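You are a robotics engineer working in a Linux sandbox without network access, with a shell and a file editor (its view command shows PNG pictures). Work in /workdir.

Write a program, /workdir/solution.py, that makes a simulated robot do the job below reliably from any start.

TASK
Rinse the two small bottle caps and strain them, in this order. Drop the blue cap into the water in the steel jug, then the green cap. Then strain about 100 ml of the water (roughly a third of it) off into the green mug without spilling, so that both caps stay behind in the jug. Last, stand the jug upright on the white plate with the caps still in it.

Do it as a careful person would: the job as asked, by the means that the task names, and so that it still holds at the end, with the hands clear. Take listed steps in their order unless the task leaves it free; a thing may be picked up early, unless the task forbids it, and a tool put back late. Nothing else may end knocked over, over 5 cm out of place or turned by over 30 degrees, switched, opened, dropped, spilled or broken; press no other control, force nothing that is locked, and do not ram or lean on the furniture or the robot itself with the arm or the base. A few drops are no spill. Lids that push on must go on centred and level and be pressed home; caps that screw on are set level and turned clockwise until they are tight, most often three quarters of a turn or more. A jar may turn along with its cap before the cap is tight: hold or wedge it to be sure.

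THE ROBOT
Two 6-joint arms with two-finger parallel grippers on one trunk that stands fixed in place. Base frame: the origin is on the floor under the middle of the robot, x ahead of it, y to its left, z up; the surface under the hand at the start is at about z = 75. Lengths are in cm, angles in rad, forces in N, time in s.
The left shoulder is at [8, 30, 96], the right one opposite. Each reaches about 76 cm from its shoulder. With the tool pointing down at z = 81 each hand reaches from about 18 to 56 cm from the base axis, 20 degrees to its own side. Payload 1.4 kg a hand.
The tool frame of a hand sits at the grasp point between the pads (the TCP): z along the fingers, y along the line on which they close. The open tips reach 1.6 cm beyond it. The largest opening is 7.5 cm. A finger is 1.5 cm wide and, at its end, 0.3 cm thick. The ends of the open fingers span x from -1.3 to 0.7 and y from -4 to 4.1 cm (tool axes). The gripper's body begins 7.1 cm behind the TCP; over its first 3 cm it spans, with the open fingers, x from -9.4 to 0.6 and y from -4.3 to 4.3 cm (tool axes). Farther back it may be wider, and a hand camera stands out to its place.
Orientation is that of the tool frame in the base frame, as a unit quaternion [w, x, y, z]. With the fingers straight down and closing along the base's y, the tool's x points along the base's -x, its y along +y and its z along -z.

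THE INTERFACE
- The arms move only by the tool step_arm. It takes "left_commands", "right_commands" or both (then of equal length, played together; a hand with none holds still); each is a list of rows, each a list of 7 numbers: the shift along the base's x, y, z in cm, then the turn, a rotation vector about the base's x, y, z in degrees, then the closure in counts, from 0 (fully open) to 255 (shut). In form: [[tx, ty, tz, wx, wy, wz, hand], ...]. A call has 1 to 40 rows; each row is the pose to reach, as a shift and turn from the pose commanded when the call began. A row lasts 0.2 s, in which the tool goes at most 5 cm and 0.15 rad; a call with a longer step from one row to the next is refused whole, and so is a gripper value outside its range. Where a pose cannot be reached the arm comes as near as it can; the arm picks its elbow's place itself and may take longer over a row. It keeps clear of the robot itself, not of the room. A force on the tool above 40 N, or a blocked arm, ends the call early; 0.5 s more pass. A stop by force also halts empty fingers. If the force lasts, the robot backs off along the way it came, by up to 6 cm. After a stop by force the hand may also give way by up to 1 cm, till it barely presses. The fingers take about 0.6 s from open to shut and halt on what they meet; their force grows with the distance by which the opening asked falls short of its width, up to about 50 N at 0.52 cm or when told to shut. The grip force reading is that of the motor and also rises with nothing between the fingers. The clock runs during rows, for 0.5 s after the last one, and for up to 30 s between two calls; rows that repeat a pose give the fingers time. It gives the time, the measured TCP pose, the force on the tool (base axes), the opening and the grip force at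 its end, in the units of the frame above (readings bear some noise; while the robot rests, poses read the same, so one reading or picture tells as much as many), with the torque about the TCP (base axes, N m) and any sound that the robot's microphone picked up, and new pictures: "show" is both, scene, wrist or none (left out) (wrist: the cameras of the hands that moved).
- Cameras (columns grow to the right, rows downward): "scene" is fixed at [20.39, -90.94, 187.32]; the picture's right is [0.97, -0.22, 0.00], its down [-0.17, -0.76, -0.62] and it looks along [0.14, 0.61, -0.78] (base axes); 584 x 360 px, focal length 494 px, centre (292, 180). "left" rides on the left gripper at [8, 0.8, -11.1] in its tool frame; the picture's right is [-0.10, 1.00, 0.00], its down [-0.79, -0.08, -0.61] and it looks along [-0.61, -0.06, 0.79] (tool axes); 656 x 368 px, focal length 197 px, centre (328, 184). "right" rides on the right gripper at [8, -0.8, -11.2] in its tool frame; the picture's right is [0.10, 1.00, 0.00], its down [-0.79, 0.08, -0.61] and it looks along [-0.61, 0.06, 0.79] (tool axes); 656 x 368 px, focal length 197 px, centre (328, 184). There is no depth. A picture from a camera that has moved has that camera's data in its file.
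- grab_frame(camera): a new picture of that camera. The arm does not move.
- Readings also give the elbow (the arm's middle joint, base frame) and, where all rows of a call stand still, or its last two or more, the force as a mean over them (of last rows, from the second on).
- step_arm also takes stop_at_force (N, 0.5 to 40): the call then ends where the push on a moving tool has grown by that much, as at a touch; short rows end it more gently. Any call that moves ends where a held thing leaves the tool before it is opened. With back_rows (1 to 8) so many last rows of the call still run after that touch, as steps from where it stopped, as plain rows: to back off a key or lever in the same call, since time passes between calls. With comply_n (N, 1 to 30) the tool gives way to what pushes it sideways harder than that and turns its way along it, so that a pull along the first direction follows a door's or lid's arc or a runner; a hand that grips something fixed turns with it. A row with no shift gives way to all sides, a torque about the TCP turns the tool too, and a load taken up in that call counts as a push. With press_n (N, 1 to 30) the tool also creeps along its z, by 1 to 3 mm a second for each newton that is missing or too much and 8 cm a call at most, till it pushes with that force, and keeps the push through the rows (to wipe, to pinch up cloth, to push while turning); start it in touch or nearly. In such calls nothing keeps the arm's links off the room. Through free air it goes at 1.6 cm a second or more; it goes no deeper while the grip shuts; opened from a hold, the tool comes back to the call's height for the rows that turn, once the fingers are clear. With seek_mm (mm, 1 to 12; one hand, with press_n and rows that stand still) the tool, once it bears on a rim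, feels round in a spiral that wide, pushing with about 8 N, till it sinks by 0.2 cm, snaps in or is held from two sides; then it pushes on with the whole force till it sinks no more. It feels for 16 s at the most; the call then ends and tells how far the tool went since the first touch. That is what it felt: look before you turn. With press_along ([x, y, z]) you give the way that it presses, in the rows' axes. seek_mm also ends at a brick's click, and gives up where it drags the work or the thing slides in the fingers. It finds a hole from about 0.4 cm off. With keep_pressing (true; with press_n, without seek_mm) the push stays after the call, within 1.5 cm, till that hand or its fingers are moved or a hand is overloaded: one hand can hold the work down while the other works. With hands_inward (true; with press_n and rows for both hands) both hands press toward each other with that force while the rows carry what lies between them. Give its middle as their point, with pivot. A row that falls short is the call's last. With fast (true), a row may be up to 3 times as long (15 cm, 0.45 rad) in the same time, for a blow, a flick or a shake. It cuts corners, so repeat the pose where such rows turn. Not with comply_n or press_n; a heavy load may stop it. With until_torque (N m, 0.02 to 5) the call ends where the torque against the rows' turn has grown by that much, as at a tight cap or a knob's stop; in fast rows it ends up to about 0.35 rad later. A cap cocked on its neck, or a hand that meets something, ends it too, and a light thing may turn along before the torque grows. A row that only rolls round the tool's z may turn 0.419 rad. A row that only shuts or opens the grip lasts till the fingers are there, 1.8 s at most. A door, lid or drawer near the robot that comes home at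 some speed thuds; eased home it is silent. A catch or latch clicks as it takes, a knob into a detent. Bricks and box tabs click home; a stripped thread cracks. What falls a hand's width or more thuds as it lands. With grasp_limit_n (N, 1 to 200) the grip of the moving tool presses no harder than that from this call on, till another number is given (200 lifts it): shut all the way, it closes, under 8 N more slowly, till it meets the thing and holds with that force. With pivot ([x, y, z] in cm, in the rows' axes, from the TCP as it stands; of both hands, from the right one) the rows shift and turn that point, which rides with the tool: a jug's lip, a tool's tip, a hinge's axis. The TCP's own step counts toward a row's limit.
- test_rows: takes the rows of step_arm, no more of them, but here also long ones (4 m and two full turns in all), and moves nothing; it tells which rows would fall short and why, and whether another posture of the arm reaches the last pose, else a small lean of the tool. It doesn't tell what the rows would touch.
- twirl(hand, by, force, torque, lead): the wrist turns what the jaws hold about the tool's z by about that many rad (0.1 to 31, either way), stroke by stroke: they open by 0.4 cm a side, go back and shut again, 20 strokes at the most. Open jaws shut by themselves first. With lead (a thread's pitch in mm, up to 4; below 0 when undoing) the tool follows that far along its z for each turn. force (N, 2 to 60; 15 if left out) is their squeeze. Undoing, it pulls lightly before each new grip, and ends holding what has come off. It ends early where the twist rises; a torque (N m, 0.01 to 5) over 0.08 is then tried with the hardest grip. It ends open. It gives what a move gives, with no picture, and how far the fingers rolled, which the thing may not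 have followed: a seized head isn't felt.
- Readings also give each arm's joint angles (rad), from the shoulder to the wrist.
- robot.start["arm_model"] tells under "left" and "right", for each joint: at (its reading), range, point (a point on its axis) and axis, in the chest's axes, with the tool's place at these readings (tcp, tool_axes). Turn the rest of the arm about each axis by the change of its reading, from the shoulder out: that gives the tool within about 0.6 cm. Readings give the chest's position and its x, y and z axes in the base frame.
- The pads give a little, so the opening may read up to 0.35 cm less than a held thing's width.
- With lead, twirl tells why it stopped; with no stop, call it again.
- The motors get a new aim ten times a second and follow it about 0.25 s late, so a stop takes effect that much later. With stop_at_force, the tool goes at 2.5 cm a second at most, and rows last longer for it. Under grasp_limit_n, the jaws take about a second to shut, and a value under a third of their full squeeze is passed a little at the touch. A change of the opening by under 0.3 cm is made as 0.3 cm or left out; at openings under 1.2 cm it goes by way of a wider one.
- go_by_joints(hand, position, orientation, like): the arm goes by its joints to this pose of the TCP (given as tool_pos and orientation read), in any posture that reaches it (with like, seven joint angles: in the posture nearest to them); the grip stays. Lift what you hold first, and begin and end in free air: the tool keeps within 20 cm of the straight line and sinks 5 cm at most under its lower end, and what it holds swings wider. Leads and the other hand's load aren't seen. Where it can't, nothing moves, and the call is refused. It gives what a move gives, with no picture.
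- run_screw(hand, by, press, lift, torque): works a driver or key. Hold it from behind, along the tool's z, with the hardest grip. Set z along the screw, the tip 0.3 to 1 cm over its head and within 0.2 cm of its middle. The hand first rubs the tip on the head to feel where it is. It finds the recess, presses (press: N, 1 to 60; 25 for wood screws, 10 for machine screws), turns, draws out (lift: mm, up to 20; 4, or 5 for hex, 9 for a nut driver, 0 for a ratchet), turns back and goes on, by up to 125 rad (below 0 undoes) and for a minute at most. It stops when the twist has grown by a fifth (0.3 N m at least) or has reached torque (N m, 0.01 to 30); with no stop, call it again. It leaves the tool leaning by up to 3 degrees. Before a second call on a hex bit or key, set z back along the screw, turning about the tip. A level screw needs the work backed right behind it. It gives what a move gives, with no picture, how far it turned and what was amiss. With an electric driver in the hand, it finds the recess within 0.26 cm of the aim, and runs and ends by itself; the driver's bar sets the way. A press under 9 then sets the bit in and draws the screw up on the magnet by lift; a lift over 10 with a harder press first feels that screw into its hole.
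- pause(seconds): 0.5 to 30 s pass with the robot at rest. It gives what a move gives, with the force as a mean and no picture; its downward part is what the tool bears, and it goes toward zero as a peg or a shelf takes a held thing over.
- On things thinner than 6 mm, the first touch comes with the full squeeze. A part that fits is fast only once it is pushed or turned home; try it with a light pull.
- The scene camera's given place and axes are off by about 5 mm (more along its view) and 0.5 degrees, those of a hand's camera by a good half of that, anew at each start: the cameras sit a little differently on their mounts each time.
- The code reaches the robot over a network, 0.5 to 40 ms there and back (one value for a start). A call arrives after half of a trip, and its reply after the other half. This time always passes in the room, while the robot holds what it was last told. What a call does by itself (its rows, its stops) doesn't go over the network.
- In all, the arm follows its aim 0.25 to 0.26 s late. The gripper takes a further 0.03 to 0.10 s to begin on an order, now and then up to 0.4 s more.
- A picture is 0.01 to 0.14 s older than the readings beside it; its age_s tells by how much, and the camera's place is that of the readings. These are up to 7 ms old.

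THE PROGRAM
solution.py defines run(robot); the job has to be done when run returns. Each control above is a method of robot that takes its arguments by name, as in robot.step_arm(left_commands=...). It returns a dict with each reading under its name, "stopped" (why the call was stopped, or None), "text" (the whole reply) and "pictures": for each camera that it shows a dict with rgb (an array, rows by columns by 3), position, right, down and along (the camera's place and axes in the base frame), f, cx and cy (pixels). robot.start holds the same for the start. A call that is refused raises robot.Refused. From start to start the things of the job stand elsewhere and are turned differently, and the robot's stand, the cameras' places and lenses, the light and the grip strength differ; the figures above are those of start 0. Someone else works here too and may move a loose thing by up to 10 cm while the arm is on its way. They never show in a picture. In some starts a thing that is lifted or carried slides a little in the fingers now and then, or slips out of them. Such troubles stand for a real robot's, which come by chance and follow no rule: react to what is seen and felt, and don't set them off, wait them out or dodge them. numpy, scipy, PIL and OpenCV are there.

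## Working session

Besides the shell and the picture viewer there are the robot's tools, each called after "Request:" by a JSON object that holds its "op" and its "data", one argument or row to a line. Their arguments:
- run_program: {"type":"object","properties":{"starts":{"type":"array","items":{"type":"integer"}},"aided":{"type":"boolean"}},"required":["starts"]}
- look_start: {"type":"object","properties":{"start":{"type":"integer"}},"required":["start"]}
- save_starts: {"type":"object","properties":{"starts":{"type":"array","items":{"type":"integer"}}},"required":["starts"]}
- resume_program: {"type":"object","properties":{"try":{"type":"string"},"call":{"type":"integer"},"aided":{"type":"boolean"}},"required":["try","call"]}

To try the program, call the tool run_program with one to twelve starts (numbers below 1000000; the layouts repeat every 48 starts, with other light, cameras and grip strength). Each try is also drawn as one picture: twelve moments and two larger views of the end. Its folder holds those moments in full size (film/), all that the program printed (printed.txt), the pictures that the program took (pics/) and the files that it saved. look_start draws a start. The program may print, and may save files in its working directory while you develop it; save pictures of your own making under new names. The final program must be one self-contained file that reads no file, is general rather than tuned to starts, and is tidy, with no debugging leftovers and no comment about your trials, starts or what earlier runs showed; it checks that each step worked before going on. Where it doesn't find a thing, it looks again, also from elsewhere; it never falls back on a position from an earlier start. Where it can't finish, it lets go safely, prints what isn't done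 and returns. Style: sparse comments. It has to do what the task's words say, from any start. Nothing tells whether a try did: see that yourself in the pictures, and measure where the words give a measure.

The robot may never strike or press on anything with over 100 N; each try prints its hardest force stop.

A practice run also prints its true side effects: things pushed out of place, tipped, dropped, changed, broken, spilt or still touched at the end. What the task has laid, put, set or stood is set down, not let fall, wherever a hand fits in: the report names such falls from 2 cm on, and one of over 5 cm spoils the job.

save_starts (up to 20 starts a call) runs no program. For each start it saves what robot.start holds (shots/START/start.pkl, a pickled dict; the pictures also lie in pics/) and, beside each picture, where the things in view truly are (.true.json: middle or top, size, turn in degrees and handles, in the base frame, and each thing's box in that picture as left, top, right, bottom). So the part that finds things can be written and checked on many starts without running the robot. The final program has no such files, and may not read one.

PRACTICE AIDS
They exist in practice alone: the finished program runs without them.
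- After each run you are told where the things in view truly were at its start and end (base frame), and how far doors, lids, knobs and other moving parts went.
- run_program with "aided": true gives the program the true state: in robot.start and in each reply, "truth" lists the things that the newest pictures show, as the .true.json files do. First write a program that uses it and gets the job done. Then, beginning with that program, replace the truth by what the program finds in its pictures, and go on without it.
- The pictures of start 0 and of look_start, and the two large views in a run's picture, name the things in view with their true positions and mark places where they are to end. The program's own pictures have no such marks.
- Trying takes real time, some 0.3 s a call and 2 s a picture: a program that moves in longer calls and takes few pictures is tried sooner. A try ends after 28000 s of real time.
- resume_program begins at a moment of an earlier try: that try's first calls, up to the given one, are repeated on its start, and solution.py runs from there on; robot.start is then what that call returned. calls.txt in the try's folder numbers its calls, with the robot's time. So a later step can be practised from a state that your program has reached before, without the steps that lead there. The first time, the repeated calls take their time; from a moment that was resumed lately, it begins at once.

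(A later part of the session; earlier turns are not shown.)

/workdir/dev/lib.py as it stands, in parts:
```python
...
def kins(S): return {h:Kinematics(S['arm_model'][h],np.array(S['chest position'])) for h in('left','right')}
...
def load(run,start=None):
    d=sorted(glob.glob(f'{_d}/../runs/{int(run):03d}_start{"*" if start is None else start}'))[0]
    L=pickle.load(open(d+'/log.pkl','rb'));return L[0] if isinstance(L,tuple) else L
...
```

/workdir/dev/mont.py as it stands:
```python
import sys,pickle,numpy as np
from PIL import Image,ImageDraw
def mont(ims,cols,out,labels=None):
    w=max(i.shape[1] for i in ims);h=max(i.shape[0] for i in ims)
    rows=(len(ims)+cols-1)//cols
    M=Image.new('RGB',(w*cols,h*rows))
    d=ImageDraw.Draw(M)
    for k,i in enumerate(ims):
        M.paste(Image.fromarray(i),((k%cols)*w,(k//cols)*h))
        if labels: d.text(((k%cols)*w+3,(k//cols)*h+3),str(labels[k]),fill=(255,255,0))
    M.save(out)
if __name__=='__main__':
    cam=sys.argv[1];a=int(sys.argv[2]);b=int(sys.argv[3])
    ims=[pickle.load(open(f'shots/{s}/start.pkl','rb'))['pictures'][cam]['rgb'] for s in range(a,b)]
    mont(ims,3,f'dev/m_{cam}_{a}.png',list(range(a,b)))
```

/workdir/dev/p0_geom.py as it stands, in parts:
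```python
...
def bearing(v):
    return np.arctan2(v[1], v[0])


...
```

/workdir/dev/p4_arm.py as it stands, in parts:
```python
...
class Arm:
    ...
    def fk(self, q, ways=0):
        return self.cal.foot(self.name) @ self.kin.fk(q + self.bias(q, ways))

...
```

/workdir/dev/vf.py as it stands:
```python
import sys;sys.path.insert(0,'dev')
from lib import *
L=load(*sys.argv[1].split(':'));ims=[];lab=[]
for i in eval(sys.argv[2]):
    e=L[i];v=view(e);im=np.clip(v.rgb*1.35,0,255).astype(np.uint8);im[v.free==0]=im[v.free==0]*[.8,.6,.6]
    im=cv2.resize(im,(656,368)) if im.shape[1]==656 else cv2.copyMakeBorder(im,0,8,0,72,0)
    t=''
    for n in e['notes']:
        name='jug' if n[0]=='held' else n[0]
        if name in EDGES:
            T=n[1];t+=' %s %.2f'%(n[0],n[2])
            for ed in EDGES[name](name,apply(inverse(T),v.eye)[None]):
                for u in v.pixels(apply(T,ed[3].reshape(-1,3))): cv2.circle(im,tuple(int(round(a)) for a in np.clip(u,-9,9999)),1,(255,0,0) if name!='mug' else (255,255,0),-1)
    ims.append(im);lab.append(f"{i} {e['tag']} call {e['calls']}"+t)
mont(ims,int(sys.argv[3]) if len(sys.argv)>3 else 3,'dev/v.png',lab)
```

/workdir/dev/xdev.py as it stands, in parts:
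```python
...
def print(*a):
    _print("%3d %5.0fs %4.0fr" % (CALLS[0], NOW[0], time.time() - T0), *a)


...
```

View /workdir/dev/v.png

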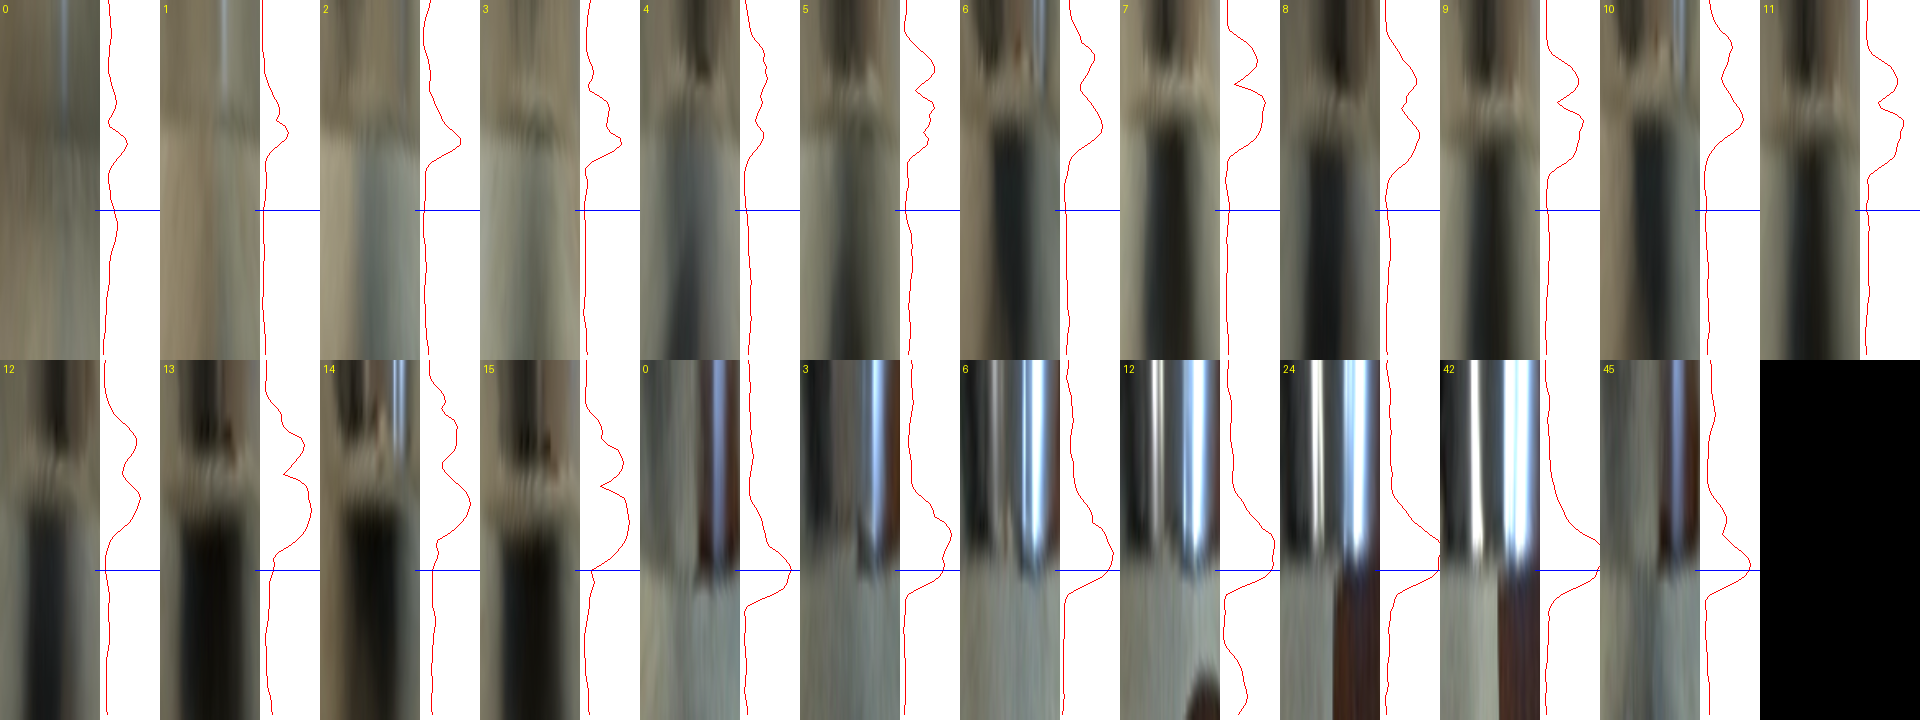

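```bash
cd /workdir && python3 dev/vf.py 14:9 "[29,30,31,33,34,32]" 3 && python3 - <<'E'
import sys;sys.path.insert(0,'dev')
from lib import *
L,M=pickle.load(open('runs/014_start9/log.pkl','rb'))
st=pickle.load(open('runs/014_start9/s1.pkl','rb'));K=kins(st['start'])
for i in(29,30,33,34):
    T=L[i]['tools']['right'];print(i,T[:3,3],'lean %.0f az %.0f'%(np.degrees(np.arccos(-T[2,2])),np.degrees(bearing(T[:3,1])-np.pi/2)),L[i]['truth']['green']['centre'])
for m in M:
    if 72<=m['call']<=80 or 88<=m['call']<=96: print(m['call'],m['arm'],K[m['arm']].fk(m['q'])[:3,3],m['q'],'cmd-q',None if m['cmd'] is None else np.degrees(m['cmd']-m['q']),m['force'],m['width'])
E
```

```text
29 [21.24 -1.77 89.97] lean 45 az -236 [21.6, -1.0, 75.5]
30 [21.17 -1.96 79.82] lean 45 az -236 [21.6, -1.0, 75.5]
33 [20.86 -0.62 89.99] lean 45 az -219 [20.9, 0.0, 75.5]
34 [20.7  -0.63 79.9 ] lean 45 az -220 [20.9, 0.0, 75.5]
72 left [ 25.09  52.14 100.16] [-0.87  0.2   1.51  1.38  1.56  0.03] cmd-q [-0.44 -0.01 -0.05  0.26 -0.49  0.29] [2.5, 2.7, 0.4] 7.5
73 right [ 24.61 -52.27 100.37] [-0.87  0.21  1.49  1.41  1.61  0.07] cmd-q [-0.3   0.09 -0.37  0.23  0.04 -0.25] [-0.2, -0.1, -0.5] 5.5
74 right [21.71 -1.45 90.42] [ 0.8   0.1   2.12  0.69  0.8  -1.2 ] cmd-q [ 0.44 -0.14  0.36 -0.37  0.31 -0.39] [3.0, 1.5, -0.9] 5.5
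76 right [21.57 -1.57 80.09] [ 0.8   0.34  2.31  0.26  0.81 -1.21] cmd-q [ 0.04  0.69  0.2  -0.39  1.11 -0.03] [0.7, 1.1, 2.0] 5.5
78 right [22.02 -1.79 77.27] [ 0.79  0.44  2.33  0.15  0.81 -1.22] cmd-q [-0.15  0.8   0.72 -1.4   0.23  0.2 ] [-1.1, 0.2, 2.0] 5.5
79 right [21.95 -1.93 77.1 ] [ 0.79  0.44  2.34  0.13  0.8  -1.22] cmd-q [ 0.08  0.68  0.03 -0.42  0.52  0.2 ] [-1.1, 0.1, 1.9] 0.0
80 right [21.92 -1.96 77.04] [ 0.79  0.44  2.34  0.13  0.8  -1.22] cmd-q [ 0.08  0.57  0.03 -0.42  0.52  0.2 ] [-0.9, 0.0, 1.8] 5.47
88 right [ 24.6  -52.02 100.28] [-0.86  0.21  1.5   1.41  1.61  0.09] cmd-q [-0.58  1.07 -0.5   0.09  0.13  0.02] [0.0, 0.5, 0.4] 5.47
89 right [21.29 -0.43 90.22] [ 0.83  0.28  1.9   1.    0.78 -1.59] cmd-q [ 0.44  0.14  0.98 -1.06  0.26  0.38] [0.2, -0.4, 1.2] 5.47
91 right [21.05 -0.28 80.11] [ 0.84  0.47  2.09  0.59  0.78 -1.56] cmd-q [ 0.43  0.45  0.73 -0.81  1.15  0.72] [1.1, 0.4, 2.3] 5.47
93 right [20.94 -0.3  77.81] [ 0.84  0.54  2.1   0.53  0.78 -1.56] cmd-q [ 0.24  1.55  1.18 -2.93  1.17  0.05] [-0.1, -1.1, 2.1] 5.47
94 right [21.3  -0.24 77.15] [ 0.83  0.56  2.11  0.49  0.78 -1.57] cmd-q [ 0.04  1.75  1.08 -2.71  1.07  0.12] [0.6, 0.8, 1.9] 5.47
95 right [21.18 -0.38 77.03] [ 0.83  0.56  2.11  0.48  0.78 -1.57] cmd-q [ 0.04  1.75  0.68 -2.49  1.07  0.24] [-0.9, -0.3, 0.5] 2.62
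96 right [21.47 -0.51 90.08] [ 0.83  0.27  1.91  0.98  0.79 -1.57] cmd-q [ 0.02 -0.16  1.17 -2.22  0.53  0.19] [-0.7, 0.8, -2.3] 2.62
```

View /workdir/dev/v.png

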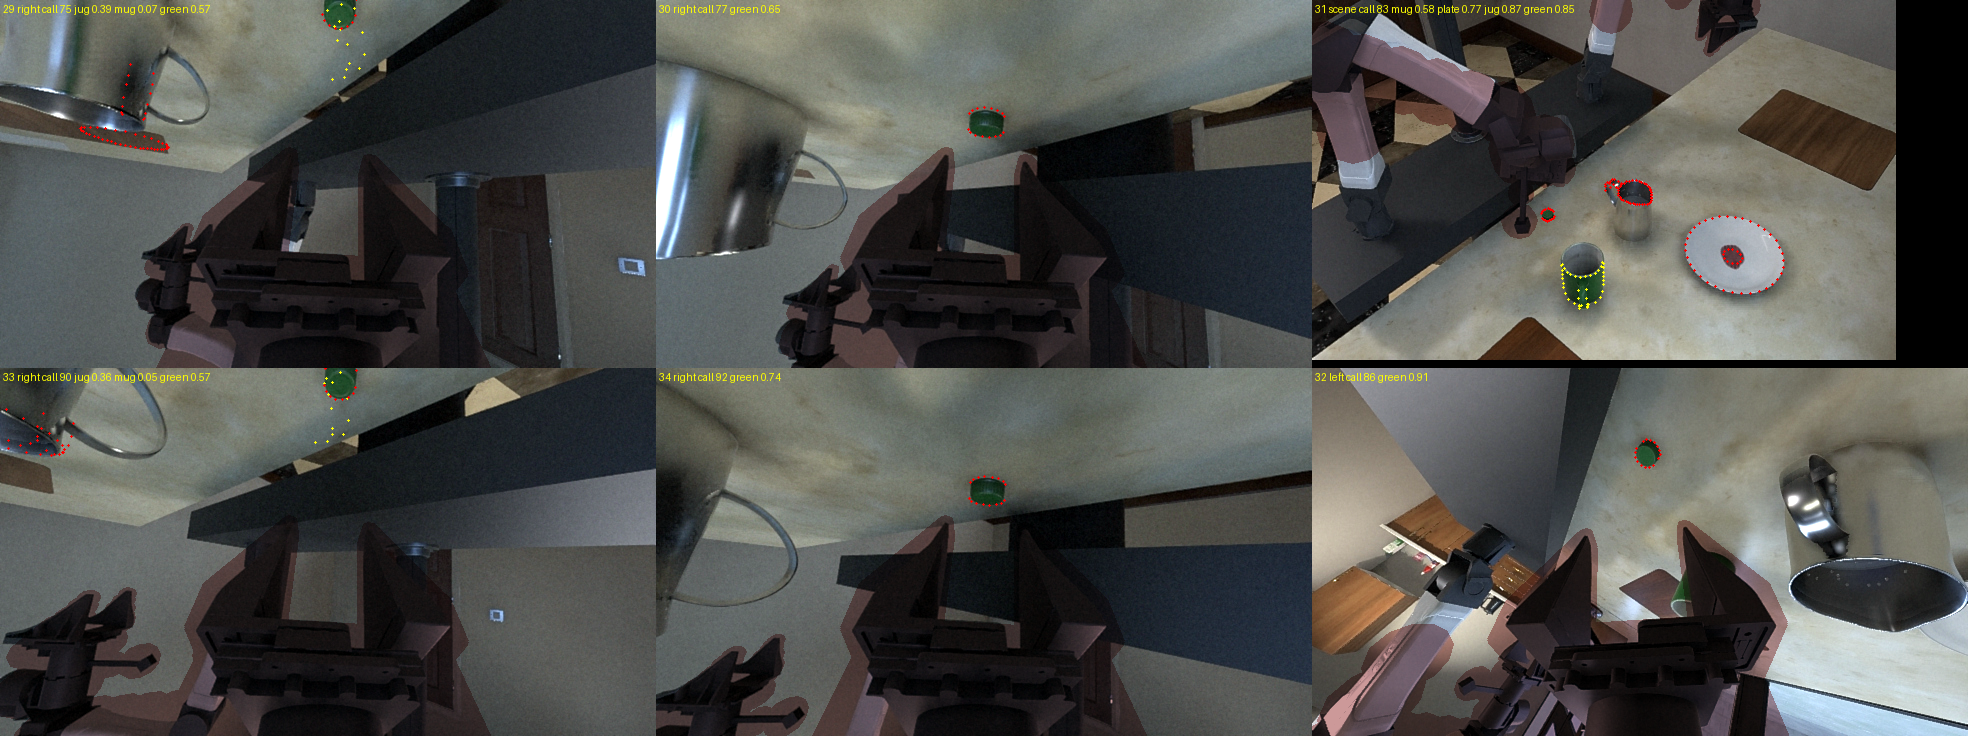

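```bash
cd /workdir && sed -n 6,60p runs/014_start20/printed.txt | cut -c1-130; echo; sed -n 6,45p runs/014_start11/printed.txt | cut -c1-130
```

```text
 40   115s  148r >> Cell  study jug
 42   122s  155r    find [18] jug 0.88 [62.22 -4.8 ] [-0.52 -0.87 -1.5 ]
 42   122s  155r >> Cell  study mug
 44   126s  160r    find [19] mug 0.26 [ 67.19 -25.14] [-0.74 -0.76 -2.  ]
 44   126s  160r >> Cell  study plate
 48   142s  173r    find [20] plate 0.53 [81.44 24.92] [-1.36 -1.08 -0.  ]
 48   142s  173r == dumped s1 at call 48
 49   142s  174r    find [21] blue 0.00 [63.51  3.41] [11.61 -6.59  0.  ]
 49   142s  174r    find [21] blue 0.10 [ 91.46 -55.22] [ 39.56 -65.22   0.  ]
 49   142s  174r >> Cell  study blue
 51   149s  180r    find [22] blue 0.85 [51.46  9.46] [-0.44 -0.54  0.  ]
 51   149s  180r >> Cap blue pick
 55   166s  193r    find [23] jug 0.59 [62.59 -4.75] [ -0.15  -0.82 159.45]
 55   166s  193r    find [23] mug 0.00 [ 54.2  -38.12] [-13.73 -13.74 -49.83]
 55   166s  193r    find [23] blue 0.71 [51.42  9.13] [-0.48 -0.87  0.  ]
 55   166s  193r trouble: things around the blue cap are not where they were
 56   167s  194r    off right [-0.13  0.01 -0.66] 0.7 deg load 0.00
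 58   169s  196r    find [24] green 0.00 [ 32.52 -24.19] [-13.38 -13.19   0.  ]
 58   169s  196r >> Cell  study blue
 61   182s  208r    find [25] blue 0.87 [51.5   9.43] [-0.4  -0.57  0.  ]
 61   182s  208r >> Cap blue pick
 65   197s  221r    find [26] jug 0.58 [63.11  2.86] [  0.37   6.79 158.51]
 65   197s  221r    find [26] mug 0.00 [ 54.2  -38.12] [-13.73 -13.74 -49.83]
 65   197s  221r    find [26] blue 0.70 [51.33  9.26] [-0.57 -0.74  0.  ]
 65   197s  221r trouble: things around the blue cap are not where they were
 68   200s  224r    find [27] green 0.00 [ 32.52 -24.19] [-13.38 -13.19   0.  ]
 68   200s  224r >> Cell  study blue
 71   214s  236r    find [28] blue 0.86 [51.4   9.42] [-0.5  -0.58  0.  ]
 71   214s  236r >> Cap blue pick
 75   229s  249r    find [29] jug 0.57 [63.41  2.83] [  0.67   6.76 156.67]
 75   229s  249r    find [29] mug 0.00 [ 54.2  -38.12] [-13.73 -13.74 -49.83]
 75   229s  249r    find [29] blue 0.57 [51.19  9.16] [-0.71 -0.84  0.  ]
 75   229s  249r trouble: things around the blue cap are not where they were
 78   232s  253r    find [30] green 0.00 [ 32.52 -24.19] [-13.38 -13.19   0.  ]
 78   232s  253r >> Cell  study blue
 81   246s  265r    find [31] blue 0.87 [51.46  9.44] [-0.44 -0.56  0.  ]
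 81   246s  265r >> Cap blue pick
 85   261s  278r    find [32] jug 0.58 [63.3   2.91] [  0.56   6.84 158.21]
 85   261s  278r    find [32] mug 0.00 [ 54.2  -38.12] [-13.73 -13.74 -49.83]
 85   261s  278r    find [32] blue 0.63 [51.27  9.16] [-0.63 -0.84  0.  ]
 85   261s  278r trouble: things around the blue cap are not where they were
 86   263s  279r    off right [-0.13 -0.05 -0.79] 0.5 deg load 0.00
 88   264s  281r    find [33] green 0.00 [ 32.52 -24.19] [-13.38 -13.19   0.  ]
 88   264s  281r >> Cell  study blue
 91   278s  294r    find [34] blue 0.86 [51.53  9.42] [-0.37 -0.58  0.  ]
 91   278s  294r >> Cap blue pick
 95   294s  308r    find [35] jug 0.61 [62.53 -4.73] [ -0.21  -0.8  165.91]
 95   294s  308r    find [35] mug 0.00 [ 54.2  -38.12] [-13.73 -13.74 -49.83]
 95   294s  308r    find [35] blue 0.57 [51.44  9.29] [-0.46 -0.71  0.  ]
 95   294s  308r trouble: things around the blue cap are not where they were
 98   297s  312r    find [36] green 0.00 [ 32.52 -24.19] [-13.38 -13.19   0.  ]
 98   297s  312r >> Cell  study blue
101   310s  330r    find [37] blue 0.87 [51.36  9.44] [-0.54 -0.56  0.  ]
101   310s  330r >> Cap blue pick
105   326s  349r    find [38] jug 0.62 [62.27 -4.64] [ -0.48  -0.71 166.09]

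 40   113s  145r >> Cell  study jug
 42   119s  151r    find [18] jug 0.69 [44.28  5.23] [-0.26 -0.7   0.22]
 42   119s  151r >> Cell  study mug
 44   132s  161r    TRUTH mug went [66.7, -11.1, 79.7] -> [63.6, -4.4, 79.7]
 45   132s  163r    find [19] mug 0.66 [64.28 -6.48] [-0.51 -0.67 -0.25]
 47   136s  167r    find [20] mug 0.52 [64.16 -6.45] [-0.63 -0.64 -1.21]
 47   136s  167r >> Cell  study plate
 50   149s  178r    find [21] plate 0.44 [47.38 31.34] [-0.33 -0.36 -0.  ]
 50   149s  178r == dumped s1 at call 50
 51   149s  179r >> Cap blue pick
 54   156s  185r    find [23] jug 0.42 [43.98  5.66] [-0.56 -0.28 25.21]
 54   156s  185r    find [23] mug 0.47 [63.92 -6.38] [-0.87 -0.56 -0.29]
 54   156s  185r    find [23] blue 0.89 [28.6   7.23] [-0.2  -0.37  0.  ]
 56   158s  188r    find [24] blue 0.50 [28.76  6.91] [-0.04 -0.69  0.  ]
 58   163s  192r    shut left 3.1 15.4
 59   166s  194r >> Cap blue drop
 61   168s  199r    find [25] jug 0.64 [44.14  5.44] [ -0.4   -0.5  -11.05]
 64   171s  203r    find [26] jug 0.64 [35.92 -4.61] [  -8.62  -10.55 -132.16]
 64   171s  203r trouble: the jug is not where it was
 66   172s  205r >> Cap blue drop
 68   173s  208r    find [28] jug 0.71 [44.31  5.42] [-0.23 -0.52 19.29]
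 69   174s  209r    off left [0.17 0.03 0.64] 0.8 deg load 0.00
 71   175s  211r    find [29] jug 0.63 [36.16 -4.73] [  -8.39  -10.67 -131.54]
 71   175s  211r trouble: the jug is not where it was
 72   176s  212r    off left [-0.35  0.12 -0.93] 1.4 deg load 0.00
 73   176s  213r >> Cap blue drop
 75   178s  215r    find [31] jug 0.74 [44.34  5.39] [-0.2  -0.55 16.58]
 78   180s  219r    find [32] jug 0.63 [36.17 -4.97] [  -8.37  -10.91 -132.25]
 78   180s  219r trouble: the jug is not where it was
 79   181s  220r    off left [-0.33  0.16 -0.71] 1.3 deg load 0.00
 80   181s  221r >> Cap blue drop
 82   182s  223r    find [34] jug 0.70 [44.33  5.39] [-0.21 -0.55 19.29]
 85   185s  226r    find [35] jug 0.57 [36.   -4.44] [  -8.54  -10.38 -174.68]
 85   185s  226r trouble: the jug is not where it was
 86   186s  227r    off left [-0.12  0.1  -0.64] 0.9 deg load 0.00
 87   186s  228r >> Cap blue drop
 89   187s  231r    find [37] jug 0.70 [44.28  5.41] [-0.26 -0.53 17.55]
 90   189s  232r    off left [0.07 0.06 0.67] 0.8 deg load 0.00
 92   190s  234r    find [38] jug 0.62 [36.09 -4.73] [  -8.45  -10.67 -131.88]
 92   190s  234r trouble: the jug is not where it was
```

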